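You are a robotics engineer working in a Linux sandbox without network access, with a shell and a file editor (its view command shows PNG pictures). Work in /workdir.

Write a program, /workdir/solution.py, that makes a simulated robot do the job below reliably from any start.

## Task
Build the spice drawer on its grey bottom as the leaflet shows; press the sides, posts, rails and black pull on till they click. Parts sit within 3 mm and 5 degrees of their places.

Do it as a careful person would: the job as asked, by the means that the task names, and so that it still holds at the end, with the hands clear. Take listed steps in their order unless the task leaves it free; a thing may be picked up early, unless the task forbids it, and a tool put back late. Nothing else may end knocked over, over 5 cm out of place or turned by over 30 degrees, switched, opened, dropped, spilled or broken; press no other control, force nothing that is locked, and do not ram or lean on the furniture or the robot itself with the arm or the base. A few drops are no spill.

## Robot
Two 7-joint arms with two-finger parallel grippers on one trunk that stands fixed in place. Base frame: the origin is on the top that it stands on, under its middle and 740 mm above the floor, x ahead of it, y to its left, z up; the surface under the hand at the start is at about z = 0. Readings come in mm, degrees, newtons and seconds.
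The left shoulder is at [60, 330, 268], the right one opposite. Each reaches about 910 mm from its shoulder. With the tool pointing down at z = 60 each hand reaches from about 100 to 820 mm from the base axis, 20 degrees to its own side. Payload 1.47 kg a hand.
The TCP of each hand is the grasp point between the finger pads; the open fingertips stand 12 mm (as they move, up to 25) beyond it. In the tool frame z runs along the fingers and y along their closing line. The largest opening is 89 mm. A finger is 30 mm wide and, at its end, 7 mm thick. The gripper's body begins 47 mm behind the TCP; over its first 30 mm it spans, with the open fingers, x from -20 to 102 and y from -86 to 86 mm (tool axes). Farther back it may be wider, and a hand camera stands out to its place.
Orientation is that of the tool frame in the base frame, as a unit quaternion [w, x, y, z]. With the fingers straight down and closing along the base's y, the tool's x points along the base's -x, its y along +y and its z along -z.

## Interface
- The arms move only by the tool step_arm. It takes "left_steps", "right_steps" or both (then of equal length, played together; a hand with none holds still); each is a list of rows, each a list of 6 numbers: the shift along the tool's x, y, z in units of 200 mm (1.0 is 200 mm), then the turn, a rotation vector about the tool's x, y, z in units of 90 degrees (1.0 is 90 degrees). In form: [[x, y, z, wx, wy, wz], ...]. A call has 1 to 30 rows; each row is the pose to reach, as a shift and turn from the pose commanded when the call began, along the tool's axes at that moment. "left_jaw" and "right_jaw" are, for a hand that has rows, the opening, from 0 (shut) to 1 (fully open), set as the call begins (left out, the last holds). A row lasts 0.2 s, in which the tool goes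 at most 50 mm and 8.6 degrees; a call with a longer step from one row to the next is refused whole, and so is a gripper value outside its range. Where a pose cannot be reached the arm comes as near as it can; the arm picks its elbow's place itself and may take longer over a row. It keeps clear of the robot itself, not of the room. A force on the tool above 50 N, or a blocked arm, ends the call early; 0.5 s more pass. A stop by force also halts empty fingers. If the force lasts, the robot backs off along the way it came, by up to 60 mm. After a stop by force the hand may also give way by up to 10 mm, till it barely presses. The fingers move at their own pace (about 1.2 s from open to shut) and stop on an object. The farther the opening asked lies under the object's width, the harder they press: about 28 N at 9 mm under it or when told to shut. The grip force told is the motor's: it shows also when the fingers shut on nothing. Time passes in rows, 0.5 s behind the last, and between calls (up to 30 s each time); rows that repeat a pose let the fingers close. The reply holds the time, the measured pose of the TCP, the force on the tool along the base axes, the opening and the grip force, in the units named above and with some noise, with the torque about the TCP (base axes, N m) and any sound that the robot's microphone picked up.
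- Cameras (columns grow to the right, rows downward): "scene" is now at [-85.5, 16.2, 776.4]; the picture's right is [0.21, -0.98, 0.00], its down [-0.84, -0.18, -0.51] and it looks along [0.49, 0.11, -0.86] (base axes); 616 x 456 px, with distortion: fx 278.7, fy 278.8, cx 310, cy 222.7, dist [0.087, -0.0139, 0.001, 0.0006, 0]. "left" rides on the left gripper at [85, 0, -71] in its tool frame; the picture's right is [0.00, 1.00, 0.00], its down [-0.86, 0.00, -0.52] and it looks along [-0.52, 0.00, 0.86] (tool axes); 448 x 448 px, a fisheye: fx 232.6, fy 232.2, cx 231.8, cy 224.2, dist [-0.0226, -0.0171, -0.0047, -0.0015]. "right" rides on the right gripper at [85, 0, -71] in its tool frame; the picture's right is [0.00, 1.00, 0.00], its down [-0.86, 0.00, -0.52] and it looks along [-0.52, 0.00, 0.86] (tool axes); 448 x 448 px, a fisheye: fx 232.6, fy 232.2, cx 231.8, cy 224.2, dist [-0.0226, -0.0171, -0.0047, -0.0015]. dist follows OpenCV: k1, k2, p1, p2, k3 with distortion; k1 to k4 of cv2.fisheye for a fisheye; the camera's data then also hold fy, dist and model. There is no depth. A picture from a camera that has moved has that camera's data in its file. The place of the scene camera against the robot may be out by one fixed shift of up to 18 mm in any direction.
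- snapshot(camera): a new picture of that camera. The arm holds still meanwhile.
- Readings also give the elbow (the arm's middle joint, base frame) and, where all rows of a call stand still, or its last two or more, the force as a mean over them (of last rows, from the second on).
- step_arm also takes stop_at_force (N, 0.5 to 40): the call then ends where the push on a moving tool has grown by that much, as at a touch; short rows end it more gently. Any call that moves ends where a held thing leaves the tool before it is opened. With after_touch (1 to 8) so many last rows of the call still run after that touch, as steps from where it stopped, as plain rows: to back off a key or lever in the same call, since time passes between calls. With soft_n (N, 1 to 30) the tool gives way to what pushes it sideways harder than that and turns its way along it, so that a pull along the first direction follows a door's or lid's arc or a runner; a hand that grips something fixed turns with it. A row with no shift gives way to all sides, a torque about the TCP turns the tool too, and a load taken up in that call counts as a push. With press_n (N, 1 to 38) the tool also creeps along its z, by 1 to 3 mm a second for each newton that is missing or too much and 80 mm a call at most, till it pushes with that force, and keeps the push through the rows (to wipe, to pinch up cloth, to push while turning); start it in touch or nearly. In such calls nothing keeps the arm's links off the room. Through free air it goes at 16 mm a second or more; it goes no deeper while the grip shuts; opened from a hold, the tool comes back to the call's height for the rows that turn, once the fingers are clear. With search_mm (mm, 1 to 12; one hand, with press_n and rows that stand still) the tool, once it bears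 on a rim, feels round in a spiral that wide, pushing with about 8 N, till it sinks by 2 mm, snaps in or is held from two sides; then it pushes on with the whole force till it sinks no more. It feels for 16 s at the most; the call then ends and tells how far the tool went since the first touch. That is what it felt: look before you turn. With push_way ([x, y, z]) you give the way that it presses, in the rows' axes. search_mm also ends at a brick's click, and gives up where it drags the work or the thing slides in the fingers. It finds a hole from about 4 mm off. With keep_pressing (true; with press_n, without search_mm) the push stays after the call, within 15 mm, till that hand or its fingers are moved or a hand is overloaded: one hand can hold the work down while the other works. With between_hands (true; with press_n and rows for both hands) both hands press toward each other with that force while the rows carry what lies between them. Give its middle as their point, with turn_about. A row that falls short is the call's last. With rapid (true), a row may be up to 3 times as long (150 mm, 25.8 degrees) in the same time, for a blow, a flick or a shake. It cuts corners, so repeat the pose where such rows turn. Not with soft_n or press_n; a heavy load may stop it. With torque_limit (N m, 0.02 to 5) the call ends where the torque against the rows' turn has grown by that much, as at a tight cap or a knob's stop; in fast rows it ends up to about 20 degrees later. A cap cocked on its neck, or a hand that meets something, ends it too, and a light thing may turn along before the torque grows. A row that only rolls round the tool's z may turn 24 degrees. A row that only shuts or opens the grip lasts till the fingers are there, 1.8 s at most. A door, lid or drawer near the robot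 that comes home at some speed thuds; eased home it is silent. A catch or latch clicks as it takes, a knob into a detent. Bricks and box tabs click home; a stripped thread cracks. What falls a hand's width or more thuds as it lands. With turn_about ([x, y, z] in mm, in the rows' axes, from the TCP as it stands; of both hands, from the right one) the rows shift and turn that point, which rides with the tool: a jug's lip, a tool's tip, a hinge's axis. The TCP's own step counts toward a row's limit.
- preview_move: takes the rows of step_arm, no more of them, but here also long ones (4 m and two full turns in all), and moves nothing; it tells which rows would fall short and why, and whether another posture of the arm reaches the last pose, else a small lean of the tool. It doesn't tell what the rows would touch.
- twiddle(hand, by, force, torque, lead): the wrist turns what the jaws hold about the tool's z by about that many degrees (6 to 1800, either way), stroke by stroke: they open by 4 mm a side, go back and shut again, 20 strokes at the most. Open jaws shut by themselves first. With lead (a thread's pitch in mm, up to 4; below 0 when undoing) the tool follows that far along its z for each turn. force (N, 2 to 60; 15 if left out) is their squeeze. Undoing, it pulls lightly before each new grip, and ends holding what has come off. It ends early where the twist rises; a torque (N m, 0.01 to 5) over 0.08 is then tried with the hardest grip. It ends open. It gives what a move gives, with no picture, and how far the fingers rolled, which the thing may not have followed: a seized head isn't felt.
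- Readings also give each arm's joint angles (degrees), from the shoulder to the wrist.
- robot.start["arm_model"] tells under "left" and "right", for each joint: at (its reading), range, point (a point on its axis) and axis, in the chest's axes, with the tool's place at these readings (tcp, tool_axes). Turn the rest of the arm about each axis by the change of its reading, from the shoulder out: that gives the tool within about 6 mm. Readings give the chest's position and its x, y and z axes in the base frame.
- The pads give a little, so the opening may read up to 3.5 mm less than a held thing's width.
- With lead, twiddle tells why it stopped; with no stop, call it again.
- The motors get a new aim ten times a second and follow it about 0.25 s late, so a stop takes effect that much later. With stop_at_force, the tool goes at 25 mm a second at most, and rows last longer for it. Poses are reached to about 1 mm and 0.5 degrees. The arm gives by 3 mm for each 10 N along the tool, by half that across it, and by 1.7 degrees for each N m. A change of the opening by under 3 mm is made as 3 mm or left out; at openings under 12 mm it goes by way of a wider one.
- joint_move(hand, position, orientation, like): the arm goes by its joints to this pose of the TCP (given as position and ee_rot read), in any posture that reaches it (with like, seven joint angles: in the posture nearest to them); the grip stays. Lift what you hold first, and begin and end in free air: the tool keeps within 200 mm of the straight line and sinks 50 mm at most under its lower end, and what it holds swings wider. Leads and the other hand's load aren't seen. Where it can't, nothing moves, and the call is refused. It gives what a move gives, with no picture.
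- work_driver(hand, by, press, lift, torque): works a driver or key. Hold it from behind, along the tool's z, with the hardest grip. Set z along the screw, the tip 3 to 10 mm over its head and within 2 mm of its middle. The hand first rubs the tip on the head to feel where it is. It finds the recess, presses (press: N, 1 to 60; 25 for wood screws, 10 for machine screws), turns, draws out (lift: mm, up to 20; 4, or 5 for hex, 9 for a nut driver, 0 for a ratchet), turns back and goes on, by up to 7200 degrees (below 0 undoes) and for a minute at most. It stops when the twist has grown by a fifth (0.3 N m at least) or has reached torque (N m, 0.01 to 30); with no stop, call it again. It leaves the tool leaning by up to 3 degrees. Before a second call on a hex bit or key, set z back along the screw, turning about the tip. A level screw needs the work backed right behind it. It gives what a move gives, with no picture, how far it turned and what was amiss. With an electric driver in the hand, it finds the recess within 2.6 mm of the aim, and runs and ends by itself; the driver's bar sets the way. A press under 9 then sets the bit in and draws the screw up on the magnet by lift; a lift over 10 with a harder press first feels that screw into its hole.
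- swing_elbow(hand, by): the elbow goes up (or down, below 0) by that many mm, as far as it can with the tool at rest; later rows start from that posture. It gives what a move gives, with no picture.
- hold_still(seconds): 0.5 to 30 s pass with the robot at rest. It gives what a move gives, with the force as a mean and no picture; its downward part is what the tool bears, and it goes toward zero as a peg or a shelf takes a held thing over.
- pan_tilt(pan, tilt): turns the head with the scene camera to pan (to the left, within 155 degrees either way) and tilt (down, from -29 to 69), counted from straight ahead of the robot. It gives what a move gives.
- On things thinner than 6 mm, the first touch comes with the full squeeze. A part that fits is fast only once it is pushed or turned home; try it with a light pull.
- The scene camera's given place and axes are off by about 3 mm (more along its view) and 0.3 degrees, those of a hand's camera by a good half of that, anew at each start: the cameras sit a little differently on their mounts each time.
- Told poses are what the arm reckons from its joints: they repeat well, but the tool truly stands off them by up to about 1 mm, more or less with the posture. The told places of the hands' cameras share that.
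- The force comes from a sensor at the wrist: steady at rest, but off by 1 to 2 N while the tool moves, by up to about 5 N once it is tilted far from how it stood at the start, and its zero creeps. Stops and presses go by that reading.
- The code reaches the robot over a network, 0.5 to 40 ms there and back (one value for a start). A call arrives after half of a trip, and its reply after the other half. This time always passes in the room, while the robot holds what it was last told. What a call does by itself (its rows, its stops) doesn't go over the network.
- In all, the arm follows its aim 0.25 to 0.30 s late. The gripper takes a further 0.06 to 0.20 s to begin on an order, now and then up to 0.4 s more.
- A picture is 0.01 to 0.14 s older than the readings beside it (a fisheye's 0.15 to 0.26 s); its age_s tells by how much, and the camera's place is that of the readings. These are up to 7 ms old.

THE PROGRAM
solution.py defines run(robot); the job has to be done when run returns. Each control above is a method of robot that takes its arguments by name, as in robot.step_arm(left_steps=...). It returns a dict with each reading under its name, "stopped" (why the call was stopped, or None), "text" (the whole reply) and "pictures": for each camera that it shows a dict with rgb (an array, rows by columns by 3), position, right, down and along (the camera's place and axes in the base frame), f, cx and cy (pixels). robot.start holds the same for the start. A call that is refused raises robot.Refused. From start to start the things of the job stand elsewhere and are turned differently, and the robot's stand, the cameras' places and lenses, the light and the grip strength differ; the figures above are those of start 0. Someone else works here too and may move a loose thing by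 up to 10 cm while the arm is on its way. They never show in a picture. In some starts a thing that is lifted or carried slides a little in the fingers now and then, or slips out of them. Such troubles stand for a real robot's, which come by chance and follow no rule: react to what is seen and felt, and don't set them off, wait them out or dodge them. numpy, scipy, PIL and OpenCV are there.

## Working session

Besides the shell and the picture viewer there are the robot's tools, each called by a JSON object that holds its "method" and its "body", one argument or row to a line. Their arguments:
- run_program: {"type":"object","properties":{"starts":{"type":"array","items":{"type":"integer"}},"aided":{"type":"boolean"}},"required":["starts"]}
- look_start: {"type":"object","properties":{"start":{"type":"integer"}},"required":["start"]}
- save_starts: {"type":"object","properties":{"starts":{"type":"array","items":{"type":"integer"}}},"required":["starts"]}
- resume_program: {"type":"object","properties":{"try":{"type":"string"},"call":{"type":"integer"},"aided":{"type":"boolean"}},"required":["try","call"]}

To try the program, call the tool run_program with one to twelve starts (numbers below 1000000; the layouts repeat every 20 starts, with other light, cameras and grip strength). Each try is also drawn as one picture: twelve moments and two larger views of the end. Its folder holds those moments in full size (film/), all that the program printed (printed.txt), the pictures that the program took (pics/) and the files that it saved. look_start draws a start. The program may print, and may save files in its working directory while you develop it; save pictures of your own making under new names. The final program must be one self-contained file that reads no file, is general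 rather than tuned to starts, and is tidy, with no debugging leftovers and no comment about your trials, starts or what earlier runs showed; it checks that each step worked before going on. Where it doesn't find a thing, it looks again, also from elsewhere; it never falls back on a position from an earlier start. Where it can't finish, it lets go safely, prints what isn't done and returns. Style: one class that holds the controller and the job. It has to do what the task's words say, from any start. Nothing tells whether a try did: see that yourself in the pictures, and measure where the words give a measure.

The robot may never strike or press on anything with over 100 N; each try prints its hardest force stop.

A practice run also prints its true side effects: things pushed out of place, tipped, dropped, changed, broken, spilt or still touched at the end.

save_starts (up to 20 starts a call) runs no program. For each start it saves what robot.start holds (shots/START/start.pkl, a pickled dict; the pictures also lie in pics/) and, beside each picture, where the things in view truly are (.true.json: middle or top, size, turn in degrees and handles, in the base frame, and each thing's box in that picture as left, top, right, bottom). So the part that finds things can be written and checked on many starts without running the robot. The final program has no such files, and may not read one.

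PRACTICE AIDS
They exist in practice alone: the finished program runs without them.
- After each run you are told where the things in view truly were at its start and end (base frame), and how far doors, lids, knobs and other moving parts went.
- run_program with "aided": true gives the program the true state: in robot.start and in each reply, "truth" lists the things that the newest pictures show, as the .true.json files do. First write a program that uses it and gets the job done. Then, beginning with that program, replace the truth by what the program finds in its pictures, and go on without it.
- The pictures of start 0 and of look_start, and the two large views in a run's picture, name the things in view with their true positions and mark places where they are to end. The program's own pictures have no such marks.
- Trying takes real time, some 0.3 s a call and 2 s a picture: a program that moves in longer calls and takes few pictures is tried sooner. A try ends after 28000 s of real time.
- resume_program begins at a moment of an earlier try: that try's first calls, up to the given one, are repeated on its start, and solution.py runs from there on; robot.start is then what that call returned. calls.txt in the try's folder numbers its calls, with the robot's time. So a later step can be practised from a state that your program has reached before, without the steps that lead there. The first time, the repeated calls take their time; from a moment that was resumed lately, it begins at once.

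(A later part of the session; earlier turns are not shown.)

{"method": "run_program", "body": {
  "starts": [162,172,32,52,55,135,48,160,117,63,64,65],
  "aided": true
}}

```text
start 162: the program ran to its end; ended at 694 s after 634 calls; force stops 0; side effects: none; picture: runs/038_start162/film.png
truly, at the start (base frame, mm): drawer back middle [305.0, -182.0, 43.0], turned 0.0 degrees; oak drawer front middle [305.0, 599.0, 71.0], turned 180.0 degrees; oak divider middle [305.0, 402.0, 38.0], turned 0.0 degrees; oak divider middle [305.0, 442.0, 38.0], turned 0.0 degrees; oak divider middle [305.0, 482.0, 38.0], turned 0.0 degrees; walnut divider middle [305.0, -62.0, 38.0], turned 0.0 degrees; walnut divider middle [305.0, -102.0, 38.0], turned 0.0 degrees; walnut divider middle [305.0, -142.0, 38.0], turned 0.0 degrees; left drawer side middle [305.0, 360.0, 50.0], turned -90.0 degrees; right drawer side middle [305.0, -20.0, 50.0], turned -90.0 degrees; rail post middle [395.0, 535.0, 39.0], turned -90.0 degrees; rail post middle [440.0, 535.0, 39.0], turned -90.0 degrees; rail post middle [355.0, -235.0, 39.0], turned -90.0 degrees; rail post middle [410.0, -235.0, 39.0], turned -90.0 degrees; gallery rail middle [255.0, 533.0, 34.0], turned -90.0 degrees; gallery rail middle [255.0, -282.0, 34.0], turned -90.0 degrees
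truly, at the end (base frame, mm): drawer back middle [441.0, 170.0, 59.0], turned -90.0 degrees; oak drawer front middle [192.0, 170.0, 74.0], turned -90.0 degrees; oak divider middle [322.0, 111.0, 54.0], turned 0.0 degrees; oak divider middle [322.0, 170.0, 54.0], turned 0.0 degrees; oak divider middle [322.0, 229.0, 54.0], turned 0.0 degrees; walnut divider middle [378.0, 170.0, 54.0], turned -90.0 degrees; walnut divider middle [322.0, 170.0, 54.0], turned -90.0 degrees; walnut divider middle [265.0, 170.0, 54.0], turned -90.0 degrees; left drawer side middle [323.0, 294.0, 54.0], turned -90.0 degrees; right drawer side middle [323.0, 46.0, 54.0], turned -90.0 degrees; rail post middle [408.0, 294.0, 99.0], turned -90.0 degrees; rail post middle [238.0, 46.0, 99.0], turned -90.0 degrees; rail post middle [408.0, 46.0, 99.0], turned -90.0 degrees; gallery rail middle [323.0, 294.0, 118.0], turned -90.0 degrees; gallery rail middle [323.0, 46.0, 118.0], turned -90.0 degrees; edge pull middle [175.0, 170.0, 119.0], turned -90.0 degrees
The drawer is built.

start 172: the program ran to its end; ended at 911 s after 809 calls; force stops 0; side effects: none; picture: runs/038_start172/film.png
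truly, at the start (base frame, mm): drawer back middle [305.0, -132.0, 43.0], turned 0.0 degrees; oak drawer front middle [305.0, 649.0, 71.0], turned -180.0 degrees; oak divider middle [305.0, 452.0, 38.0], turned 0.0 degrees; oak divider middle [305.0, 492.0, 38.0], turned 0.0 degrees; oak divider middle [305.0, 532.0, 38.0], turned 0.0 degrees; walnut divider middle [305.0, -12.0, 38.0], turned 0.0 degrees; walnut divider middle [305.0, -52.0, 38.0], turned 0.0 degrees; walnut divider middle [305.0, -92.0, 38.0], turned 0.0 degrees; left drawer side middle [305.0, 410.0, 50.0], turned -90.0 degrees; right drawer side middle [305.0, 30.0, 50.0], turned -90.0 degrees; rail post middle [395.0, 585.0, 39.0], turned -90.0 degrees; rail post middle [440.0, 585.0, 39.0], turned -90.0 degrees; rail post middle [355.0, -185.0, 39.0], turned -90.0 degrees; rail post middle [410.0, -185.0, 39.0], turned -90.0 degrees; gallery rail middle [255.0, 583.0, 34.0], turned -90.0 degrees; gallery rail middle [255.0, -232.0, 34.0], turned -90.0 degrees
truly, at the end (base frame, mm): drawer back middle [441.0, 220.0, 59.0], turned -90.0 degrees; oak drawer front middle [192.0, 221.0, 74.0], turned -90.0 degrees; oak divider middle [323.0, 162.0, 54.0], turned 0.0 degrees; oak divider middle [323.0, 220.0, 54.0], turned 0.0 degrees; oak divider middle [323.0, 279.0, 54.0], turned 0.0 degrees; walnut divider middle [380.0, 220.0, 54.0], turned -90.0 degrees; walnut divider middle [323.0, 220.0, 54.0], turned -90.0 degrees; walnut divider middle [267.0, 220.0, 54.0], turned -90.0 degrees; left drawer side middle [323.0, 344.0, 54.0], turned -90.0 degrees; right drawer side middle [323.0, 96.0, 54.0], turned -90.0 degrees; rail post middle [408.0, 344.0, 99.0], turned -90.0 degrees; rail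 post middle [238.0, 96.0, 99.0], turned -90.0 degrees; rail post middle [408.0, 96.0, 99.0], turned -90.0 degrees; gallery rail middle [323.0, 344.0, 118.0], turned -90.0 degrees; gallery rail middle [323.0, 96.0, 118.0], turned -90.0 degrees; edge pull middle [176.0, 221.0, 119.0], turned -90.0 degrees
The drawer is built.

start 32: the program ran to its end; ended at 848 s after 778 calls; force stops 0; side effects: none; picture: runs/038_start32/film.png
truly, at the start (base frame, mm): drawer back middle [305.0, -132.0, 43.0], turned 0.0 degrees; oak drawer front middle [305.0, 649.0, 71.0], turned 180.0 degrees; oak divider middle [305.0, 452.0, 38.0], turned 0.0 degrees; oak divider middle [305.0, 492.0, 38.0], turned 0.0 degrees; oak divider middle [305.0, 532.0, 38.0], turned 0.0 degrees; walnut divider middle [305.0, -12.0, 38.0], turned 0.0 degrees; walnut divider middle [305.0, -52.0, 38.0], turned 0.0 degrees; walnut divider middle [305.0, -92.0, 38.0], turned 0.0 degrees; left drawer side middle [305.0, 410.0, 50.0], turned -90.0 degrees; right drawer side middle [305.0, 30.0, 50.0], turned -90.0 degrees; rail post middle [395.0, 585.0, 39.0], turned -90.0 degrees; rail post middle [440.0, 585.0, 39.0], turned -90.0 degrees; rail post middle [355.0, -185.0, 39.0], turned -90.0 degrees; rail post middle [410.0, -185.0, 39.0], turned -90.0 degrees; gallery rail middle [255.0, 583.0, 34.0], turned -90.0 degrees; gallery rail middle [255.0, -232.0, 34.0], turned -90.0 degrees
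truly, at the end (base frame, mm): drawer back middle [441.0, 220.0, 59.0], turned -90.0 degrees; oak drawer front middle [192.0, 220.0, 74.0], turned -90.0 degrees; oak divider middle [323.0, 161.0, 54.0], turned 0.0 degrees; oak divider middle [323.0, 220.0, 54.0], turned 0.0 degrees; oak divider middle [323.0, 278.0, 54.0], turned 0.0 degrees; walnut divider middle [379.0, 220.0, 54.0], turned -90.0 degrees; walnut divider middle [323.0, 220.0, 54.0], turned -90.0 degrees; walnut divider middle [267.0, 220.0, 54.0], turned -90.0 degrees; left drawer side middle [323.0, 344.0, 54.0], turned -90.0 degrees; right drawer side middle [323.0, 96.0, 54.0], turned -90.0 degrees; rail post middle [408.0, 344.0, 99.0], turned -90.0 degrees; rail post middle [238.0, 96.0, 99.0], turned -89.0 degrees; rail post middle [408.0, 96.0, 99.0], turned -91.0 degrees; gallery rail middle [323.0, 344.0, 118.0], turned -90.0 degrees; gallery rail middle [323.0, 96.0, 118.0], turned -90.0 degrees; edge pull middle [176.0, 220.0, 119.0], turned -90.0 degrees
The drawer is built.

start 52: the program ran to its end; ended at 672 s after 637 calls; force stops 0; side effects: none; picture: runs/038_start52/film.png
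truly, at the start (base frame, mm): drawer back middle [305.0, -132.0, 43.0], turned 0.0 degrees; oak drawer front middle [305.0, 649.0, 71.0], turned 180.0 degrees; oak divider middle [305.0, 452.0, 38.0], turned 0.0 degrees; oak divider middle [305.0, 492.0, 38.0], turned 0.0 degrees; oak divider middle [305.0, 532.0, 38.0], turned 0.0 degrees; walnut divider middle [305.0, -12.0, 38.0], turned 0.0 degrees; walnut divider middle [305.0, -52.0, 38.0], turned 0.0 degrees; walnut divider middle [305.0, -92.0, 38.0], turned 0.0 degrees; left drawer side middle [305.0, 410.0, 50.0], turned -90.0 degrees; right drawer side middle [305.0, 30.0, 50.0], turned -90.0 degrees; rail post middle [395.0, 585.0, 39.0], turned -90.0 degrees; rail post middle [440.0, 585.0, 39.0], turned -90.0 degrees; rail post middle [355.0, -185.0, 39.0], turned -90.0 degrees; rail post middle [410.0, -185.0, 39.0], turned -90.0 degrees; gallery rail middle [255.0, 583.0, 34.0], turned -90.0 degrees; gallery rail middle [255.0, -232.0, 34.0], turned -90.0 degrees
truly, at the end (base frame, mm): drawer back middle [441.0, 221.0, 59.0], turned -90.0 degrees; oak drawer front middle [192.0, 220.0, 74.0], turned -90.0 degrees; oak divider middle [322.0, 162.0, 54.0], turned 0.0 degrees; oak divider middle [322.0, 221.0, 54.0], turned 0.0 degrees; oak divider middle [322.0, 279.0, 54.0], turned 0.0 degrees; walnut divider middle [379.0, 221.0, 54.0], turned -90.0 degrees; walnut divider middle [322.0, 221.0, 54.0], turned -90.0 degrees; walnut divider middle [266.0, 221.0, 54.0], turned -90.0 degrees; left drawer side middle [323.0, 344.0, 54.0], turned -90.0 degrees; right drawer side middle [323.0, 96.0, 54.0], turned -90.0 degrees; rail post middle [408.0, 344.0, 99.0], turned -90.0 degrees; rail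 post middle [238.0, 96.0, 99.0], turned -90.0 degrees; rail post middle [408.0, 96.0, 99.0], turned -90.0 degrees; gallery rail middle [323.0, 344.0, 118.0], turned -90.0 degrees; gallery rail middle [323.0, 96.0, 118.0], turned -90.0 degrees; edge pull middle [176.0, 220.0, 119.0], turned -90.0 degrees
The drawer is built.

start 55: the program ran to its end; ended at 718 s after 655 calls; force stops 0; side effects: none; picture: runs/038_start55/film.png
truly, at the start (base frame, mm): drawer back middle [305.0, -182.0, 43.0], turned 0.0 degrees; oak drawer front middle [305.0, 599.0, 71.0], turned 180.0 degrees; oak divider middle [305.0, 402.0, 38.0], turned 0.0 degrees; oak divider middle [305.0, 442.0, 38.0], turned 0.0 degrees; oak divider middle [305.0, 482.0, 38.0], turned 0.0 degrees; walnut divider middle [305.0, -62.0, 38.0], turned 0.0 degrees; walnut divider middle [305.0, -102.0, 38.0], turned 0.0 degrees; walnut divider middle [305.0, -142.0, 38.0], turned 0.0 degrees; left drawer side middle [305.0, 360.0, 50.0], turned -90.0 degrees; right drawer side middle [305.0, -20.0, 50.0], turned -90.0 degrees; rail post middle [395.0, 535.0, 39.0], turned -90.0 degrees; rail post middle [440.0, 535.0, 39.0], turned -90.0 degrees; rail post middle [355.0, -235.0, 39.0], turned -90.0 degrees; rail post middle [410.0, -235.0, 39.0], turned -90.0 degrees; gallery rail middle [255.0, 533.0, 34.0], turned -90.0 degrees; gallery rail middle [255.0, -282.0, 34.0], turned -90.0 degrees
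truly, at the end (base frame, mm): drawer back middle [441.0, 169.0, 59.0], turned -90.0 degrees; oak drawer front middle [192.0, 171.0, 74.0], turned -90.0 degrees; oak divider middle [323.0, 111.0, 54.0], turned 0.0 degrees; oak divider middle [323.0, 170.0, 54.0], turned 0.0 degrees; oak divider middle [323.0, 228.0, 54.0], turned 0.0 degrees; walnut divider middle [379.0, 169.0, 54.0], turned -90.0 degrees; walnut divider middle [323.0, 170.0, 54.0], turned -90.0 degrees; walnut divider middle [267.0, 170.0, 54.0], turned -90.0 degrees; left drawer side middle [323.0, 294.0, 54.0], turned -90.0 degrees; right drawer side middle [323.0, 46.0, 54.0], turned -90.0 degrees; rail post middle [408.0, 294.0, 99.0], turned -90.0 degrees; rail post middle [238.0, 46.0, 99.0], turned -90.0 degrees; rail post middle [408.0, 46.0, 99.0], turned -91.0 degrees; gallery rail middle [323.0, 294.0, 118.0], turned -90.0 degrees; gallery rail middle [323.0, 46.0, 118.0], turned -90.0 degrees; edge pull middle [176.0, 171.0, 119.0], turned -90.0 degrees
The drawer is built.

start 135: the program ran to its end; ended at 679 s after 617 calls; force stops 0; side effects: none; picture: runs/038_start135/film.png
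truly, at the start (base frame, mm): drawer back middle [305.0, -182.0, 43.0], turned 0.0 degrees; oak drawer front middle [305.0, 599.0, 71.0], turned 180.0 degrees; oak divider middle [305.0, 402.0, 38.0], turned 0.0 degrees; oak divider middle [305.0, 442.0, 38.0], turned 0.0 degrees; oak divider middle [305.0, 482.0, 38.0], turned 0.0 degrees; walnut divider middle [305.0, -62.0, 38.0], turned 0.0 degrees; walnut divider middle [305.0, -102.0, 38.0], turned 0.0 degrees; walnut divider middle [305.0, -142.0, 38.0], turned 0.0 degrees; left drawer side middle [305.0, 360.0, 50.0], turned -90.0 degrees; right drawer side middle [305.0, -20.0, 50.0], turned -90.0 degrees; rail post middle [395.0, 535.0, 39.0], turned -90.0 degrees; rail post middle [440.0, 535.0, 39.0], turned -90.0 degrees; rail post middle [355.0, -235.0, 39.0], turned -90.0 degrees; rail post middle [410.0, -235.0, 39.0], turned -90.0 degrees; gallery rail middle [255.0, 533.0, 34.0], turned -90.0 degrees; gallery rail middle [255.0, -282.0, 34.0], turned -90.0 degrees
truly, at the end (base frame, mm): drawer back middle [441.0, 170.0, 59.0], turned -90.0 degrees; oak drawer front middle [192.0, 170.0, 74.0], turned -90.0 degrees; oak divider middle [322.0, 111.0, 54.0], turned 0.0 degrees; oak divider middle [323.0, 170.0, 54.0], turned 0.0 degrees; oak divider middle [323.0, 228.0, 54.0], turned 0.0 degrees; walnut divider middle [379.0, 170.0, 54.0], turned -90.0 degrees; walnut divider middle [322.0, 169.0, 54.0], turned -90.0 degrees; walnut divider middle [266.0, 170.0, 54.0], turned -90.0 degrees; left drawer side middle [323.0, 294.0, 54.0], turned -90.0 degrees; right drawer side middle [323.0, 46.0, 54.0], turned -90.0 degrees; rail post middle [408.0, 294.0, 99.0], turned -90.0 degrees;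 rail post middle [238.0, 46.0, 99.0], turned -90.0 degrees; rail post middle [408.0, 46.0, 99.0], turned -90.0 degrees; gallery rail middle [323.0, 294.0, 118.0], turned -90.0 degrees; gallery rail middle [323.0, 46.0, 118.0], turned -90.0 degrees; edge pull middle [176.0, 170.0, 119.0], turned -90.0 degrees
The drawer is built.

start 48: the program ran to its end; ended at 733 s after 659 calls; force stops 0; side effects: none; picture: runs/038_start48/film.png
truly, at the start (base frame, mm): drawer back middle [305.0, -182.0, 43.0], turned 0.0 degrees; oak drawer front middle [305.0, 599.0, 71.0], turned 180.0 degrees; oak divider middle [305.0, 402.0, 38.0], turned 0.0 degrees; oak divider middle [305.0, 442.0, 38.0], turned 0.0 degrees; oak divider middle [305.0, 482.0, 38.0], turned 0.0 degrees; walnut divider middle [305.0, -62.0, 38.0], turned 0.0 degrees; walnut divider middle [305.0, -102.0, 38.0], turned 0.0 degrees; walnut divider middle [305.0, -142.0, 38.0], turned 0.0 degrees; left drawer side middle [305.0, 360.0, 50.0], turned -90.0 degrees; right drawer side middle [305.0, -20.0, 50.0], turned -90.0 degrees; rail post middle [395.0, 535.0, 39.0], turned -90.0 degrees; rail post middle [440.0, 535.0, 39.0], turned -90.0 degrees; rail post middle [355.0, -235.0, 39.0], turned -90.0 degrees; rail post middle [410.0, -235.0, 39.0], turned -90.0 degrees; gallery rail middle [255.0, 533.0, 34.0], turned -90.0 degrees; gallery rail middle [255.0, -282.0, 34.0], turned -90.0 degrees
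truly, at the end (base frame, mm): drawer back middle [441.0, 170.0, 59.0], turned -90.0 degrees; oak drawer front middle [192.0, 170.0, 74.0], turned -90.0 degrees; oak divider middle [322.0, 112.0, 54.0], turned 0.0 degrees; oak divider middle [322.0, 170.0, 54.0], turned 0.0 degrees; oak divider middle [322.0, 229.0, 54.0], turned 0.0 degrees; walnut divider middle [379.0, 171.0, 54.0], turned -90.0 degrees; walnut divider middle [322.0, 170.0, 54.0], turned -90.0 degrees; walnut divider middle [266.0, 170.0, 54.0], turned -90.0 degrees; left drawer side middle [323.0, 294.0, 54.0], turned -90.0 degrees; right drawer side middle [323.0, 46.0, 54.0], turned -90.0 degrees; rail post middle [408.0, 294.0, 99.0], turned -90.0 degrees; rail post middle [238.0, 46.0, 99.0], turned -89.0 degrees; rail post middle [408.0, 46.0, 99.0], turned -90.0 degrees; gallery rail middle [323.0, 294.0, 118.0], turned -90.0 degrees; gallery rail middle [323.0, 46.0, 118.0], turned -90.0 degrees; edge pull middle [176.0, 170.0, 119.0], turned -90.0 degrees
The drawer is built.

start 160: the program ran to its end; ended at 689 s after 642 calls; force stops 1, the hardest at 50 N; side effects: none; picture: runs/038_start160/film.png
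truly, at the start (base frame, mm): drawer back middle [355.0, -232.0, 43.0], turned 0.0 degrees; oak drawer front middle [355.0, 549.0, 71.0], turned 180.0 degrees; oak divider middle [355.0, 352.0, 38.0], turned 0.0 degrees; oak divider middle [355.0, 392.0, 38.0], turned 0.0 degrees; oak divider middle [355.0, 432.0, 38.0], turned 0.0 degrees; walnut divider middle [355.0, -112.0, 38.0], turned 0.0 degrees; walnut divider middle [355.0, -152.0, 38.0], turned 0.0 degrees; walnut divider middle [355.0, -192.0, 38.0], turned 0.0 degrees; left drawer side middle [355.0, 310.0, 50.0], turned -90.0 degrees; right drawer side middle [355.0, -70.0, 50.0], turned -90.0 degrees; rail post middle [445.0, 485.0, 39.0], turned -90.0 degrees; rail post middle [490.0, 485.0, 39.0], turned -90.0 degrees; rail post middle [405.0, -285.0, 39.0], turned -90.0 degrees; rail post middle [460.0, -285.0, 39.0], turned -90.0 degrees; gallery rail middle [305.0, 483.0, 34.0], turned -90.0 degrees; gallery rail middle [305.0, -332.0, 34.0], turned -90.0 degrees
truly, at the end (base frame, mm): drawer back middle [491.0, 120.0, 59.0], turned -90.0 degrees; oak drawer front middle [242.0, 121.0, 74.0], turned -90.0 degrees; oak divider middle [373.0, 62.0, 54.0], turned 0.0 degrees; oak divider middle [373.0, 121.0, 54.0], turned 0.0 degrees; oak divider middle [373.0, 179.0, 54.0], turned 0.0 degrees; walnut divider middle [429.0, 121.0, 54.0], turned -90.0 degrees; walnut divider middle [373.0, 120.0, 54.0], turned -90.0 degrees; walnut divider middle [316.0, 121.0, 54.0], turned -90.0 degrees; left drawer side middle [373.0, 244.0, 54.0], turned -90.0 degrees; right drawer side middle [373.0, -4.0, 54.0], turned -90.0 degrees; rail post middle [458.0, 244.0, 99.0], turned -90.0 degrees;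 rail post middle [288.0, -4.0, 99.0], turned -90.0 degrees; rail post middle [458.0, -4.0, 99.0], turned -90.0 degrees; gallery rail middle [373.0, 244.0, 118.0], turned -90.0 degrees; gallery rail middle [373.0, -4.0, 118.0], turned -90.0 degrees; edge pull middle [226.0, 121.0, 119.0], turned -90.0 degrees
The drawer is built.

start 117: the program ran to its end; ended at 753 s after 693 calls; force stops 0; side effects: none; picture: runs/038_start117/film.png
truly, at the start (base frame, mm): drawer back middle [305.0, -282.0, 43.0], turned 0.0 degrees; oak drawer front middle [305.0, 499.0, 71.0], turned -180.0 degrees; oak divider middle [305.0, 302.0, 38.0], turned 0.0 degrees; oak divider middle [305.0, 342.0, 38.0], turned 0.0 degrees; oak divider middle [305.0, 382.0, 38.0], turned 0.0 degrees; walnut divider middle [305.0, -162.0, 38.0], turned 0.0 degrees; walnut divider middle [305.0, -202.0, 38.0], turned 0.0 degrees; walnut divider middle [305.0, -242.0, 38.0], turned 0.0 degrees; left drawer side middle [305.0, 260.0, 50.0], turned -90.0 degrees; right drawer side middle [305.0, -120.0, 50.0], turned -90.0 degrees; rail post middle [395.0, 435.0, 39.0], turned -90.0 degrees; rail post middle [440.0, 435.0, 39.0], turned -90.0 degrees; rail post middle [355.0, -335.0, 39.0], turned -90.0 degrees; rail post middle [410.0, -335.0, 39.0], turned -90.0 degrees; gallery rail middle [255.0, 433.0, 34.0], turned -90.0 degrees; gallery rail middle [255.0, -382.0, 34.0], turned -90.0 degrees
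truly, at the end (base frame, mm): drawer back middle [442.0, 70.0, 59.0], turned -90.0 degrees; oak drawer front middle [192.0, 70.0, 74.0], turned -90.0 degrees; oak divider middle [323.0, 11.0, 54.0], turned 0.0 degrees; oak divider middle [323.0, 70.0, 54.0], turned 0.0 degrees; oak divider middle [323.0, 128.0, 54.0], turned 0.0 degrees; walnut divider middle [379.0, 70.0, 54.0], turned -90.0 degrees; walnut divider middle [323.0, 70.0, 54.0], turned -90.0 degrees; walnut divider middle [267.0, 70.0, 54.0], turned -90.0 degrees; left drawer side middle [323.0, 194.0, 54.0], turned -90.0 degrees; right drawer side middle [323.0, -54.0, 54.0], turned -90.0 degrees; rail post middle [238.0, 194.0, 99.0], turned -90.0 degrees; rail post middle [408.0, 194.0, 99.0], turned -90.0 degrees; rail post middle [238.0, -54.0, 99.0], turned -90.0 degrees; rail post middle [408.0, -54.0, 99.0], turned -90.0 degrees; gallery rail middle [323.0, 194.0, 118.0], turned -90.0 degrees; gallery rail middle [323.0, -54.0, 118.0], turned -90.0 degrees
The drawer is built.

start 63: the program ran to its end; ended at 663 s after 631 calls; force stops 0; side effects: none; picture: runs/038_start63/film.png
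truly, at the start (base frame, mm): drawer back middle [355.0, -232.0, 43.0], turned 0.0 degrees; oak drawer front middle [355.0, 549.0, 71.0], turned 180.0 degrees; oak divider middle [355.0, 352.0, 38.0], turned 0.0 degrees; oak divider middle [355.0, 392.0, 38.0], turned 0.0 degrees; oak divider middle [355.0, 432.0, 38.0], turned 0.0 degrees; walnut divider middle [355.0, -112.0, 38.0], turned 0.0 degrees; walnut divider middle [355.0, -152.0, 38.0], turned 0.0 degrees; walnut divider middle [355.0, -192.0, 38.0], turned 0.0 degrees; left drawer side middle [355.0, 310.0, 50.0], turned -90.0 degrees; right drawer side middle [355.0, -70.0, 50.0], turned -90.0 degrees; rail post middle [445.0, 485.0, 39.0], turned -90.0 degrees; rail post middle [490.0, 485.0, 39.0], turned -90.0 degrees; rail post middle [405.0, -285.0, 39.0], turned -90.0 degrees; rail post middle [460.0, -285.0, 39.0], turned -90.0 degrees; gallery rail middle [305.0, 483.0, 34.0], turned -90.0 degrees; gallery rail middle [305.0, -332.0, 34.0], turned -90.0 degrees
truly, at the end (base frame, mm): drawer back middle [491.0, 120.0, 59.0], turned -90.0 degrees; oak drawer front middle [242.0, 121.0, 74.0], turned -90.0 degrees; oak divider middle [373.0, 62.0, 54.0], turned 0.0 degrees; oak divider middle [372.0, 121.0, 54.0], turned 0.0 degrees; oak divider middle [372.0, 179.0, 54.0], turned 0.0 degrees; walnut divider middle [429.0, 120.0, 54.0], turned -90.0 degrees; walnut divider middle [373.0, 121.0, 54.0], turned -90.0 degrees; walnut divider middle [316.0, 120.0, 54.0], turned -90.0 degrees; left drawer side middle [373.0, 244.0, 54.0], turned -90.0 degrees; right drawer side middle [373.0, -4.0, 54.0], turned -90.0 degrees; rail post middle [458.0, 244.0, 99.0], turned -90.0 degrees;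 rail post middle [288.0, -4.0, 99.0], turned -90.0 degrees; rail post middle [458.0, -4.0, 99.0], turned -90.0 degrees; gallery rail middle [373.0, 244.0, 118.0], turned -90.0 degrees; gallery rail middle [373.0, -4.0, 118.0], turned -90.0 degrees; edge pull middle [226.0, 121.0, 119.0], turned -90.0 degrees
The drawer is built.

start 64: the program ran to its end; ended at 717 s after 673 calls; force stops 0; side effects: none; picture: runs/038_start64/film.png
truly, at the start (base frame, mm): drawer back middle [355.0, -332.0, 43.0], turned 0.0 degrees; oak drawer front middle [355.0, 449.0, 71.0], turned 180.0 degrees; oak divider middle [355.0, 252.0, 38.0], turned 0.0 degrees; oak divider middle [355.0, 292.0, 38.0], turned 0.0 degrees; oak divider middle [355.0, 332.0, 38.0], turned 0.0 degrees; walnut divider middle [355.0, -212.0, 38.0], turned 0.0 degrees; walnut divider middle [355.0, -252.0, 38.0], turned 0.0 degrees; walnut divider middle [355.0, -292.0, 38.0], turned 0.0 degrees; left drawer side middle [355.0, 210.0, 50.0], turned -90.0 degrees; right drawer side middle [355.0, -170.0, 50.0], turned -90.0 degrees; rail post middle [445.0, 385.0, 39.0], turned -90.0 degrees; rail post middle [490.0, 385.0, 39.0], turned -90.0 degrees; rail post middle [405.0, -385.0, 39.0], turned -90.0 degrees; rail post middle [460.0, -385.0, 39.0], turned -90.0 degrees; gallery rail middle [305.0, 383.0, 34.0], turned -90.0 degrees; gallery rail middle [305.0, -432.0, 34.0], turned -90.0 degrees
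truly, at the end (base frame, mm): drawer back middle [491.0, 19.0, 59.0], turned -90.0 degrees; oak drawer front middle [242.0, 20.0, 74.0], turned -90.0 degrees; oak divider middle [373.0, -39.0, 54.0], turned 0.0 degrees; oak divider middle [373.0, 19.0, 54.0], turned 0.0 degrees; oak divider middle [373.0, 78.0, 54.0], turned 0.0 degrees; walnut divider middle [429.0, 19.0, 54.0], turned -90.0 degrees; walnut divider middle [373.0, 19.0, 54.0], turned -90.0 degrees; walnut divider middle [317.0, 19.0, 54.0], turned -90.0 degrees; left drawer side middle [373.0, 144.0, 54.0], turned -90.0 degrees; right drawer side middle [373.0, -104.0, 54.0], turned -90.0 degrees; rail post middle [288.0, 144.0, 99.0], turned -90.0 degrees; rail post middle [458.0, 144.0, 99.0], turned -90.0 degrees; rail post middle [288.0, -104.0, 99.0], turned -105.0 degrees; rail post middle [458.0, -104.0, 99.0], turned -88.0 degrees; gallery rail middle [373.0, 144.0, 118.0], turned -90.0 degrees; gallery rail middle [373.0, -104.0, 118.0], turned -90.0 degrees
The drawer is built.

start 65: the program ran to its end; ended at 1624 s after 1085 calls; force stops 1, the hardest at 50 N; side effects: none; picture: runs/038_start65/film.png
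truly, at the start (base frame, mm): drawer back middle [355.0, -232.0, 43.0], turned 0.0 degrees; oak drawer front middle [355.0, 549.0, 71.0], turned 180.0 degrees; oak divider middle [355.0, 352.0, 38.0], turned 0.0 degrees; oak divider middle [355.0, 392.0, 38.0], turned 0.0 degrees; oak divider middle [355.0, 432.0, 38.0], turned 0.0 degrees; walnut divider middle [355.0, -112.0, 38.0], turned 0.0 degrees; walnut divider middle [355.0, -152.0, 38.0], turned 0.0 degrees; walnut divider middle [355.0, -192.0, 38.0], turned 0.0 degrees; left drawer side middle [355.0, 310.0, 50.0], turned -90.0 degrees; right drawer side middle [355.0, -70.0, 50.0], turned -90.0 degrees; rail post middle [445.0, 485.0, 39.0], turned -90.0 degrees; rail post middle [490.0, 485.0, 39.0], turned -90.0 degrees; rail post middle [405.0, -285.0, 39.0], turned -90.0 degrees; rail post middle [460.0, -285.0, 39.0], turned -90.0 degrees; gallery rail middle [305.0, 483.0, 34.0], turned -90.0 degrees; gallery rail middle [305.0, -332.0, 34.0], turned -90.0 degrees
truly, at the end (base frame, mm): drawer back middle [492.0, 120.0, 59.0], turned -90.0 degrees; oak drawer front middle [243.0, 119.0, 74.0], turned -90.0 degrees; oak divider middle [373.0, 61.0, 54.0], turned 0.0 degrees; oak divider middle [373.0, 119.0, 54.0], turned 0.0 degrees; oak divider middle [373.0, 178.0, 54.0], turned 0.0 degrees; walnut divider middle [430.0, 119.0, 54.0], turned -90.0 degrees; walnut divider middle [374.0, 119.0, 54.0], turned -90.0 degrees; walnut divider middle [317.0, 119.0, 54.0], turned -90.0 degrees; left drawer side middle [374.0, 244.0, 54.0], turned -90.0 degrees; right drawer side middle [373.0, -4.0, 54.0], turned -90.0 degrees; rail post middle [459.0, 244.0, 99.0], turned -80.0 degrees;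 rail post middle [288.0, -4.0, 99.0], turned -90.0 degrees; rail post middle [458.0, -4.0, 99.0], turned 15.0 degrees; gallery rail middle [374.0, 244.0, 118.0], turned -90.0 degrees; gallery rail middle [373.0, -4.0, 118.0], turned -90.0 degrees; edge pull middle [226.0, 119.0, 119.0], turned -90.0 degrees
The drawer is built.
```

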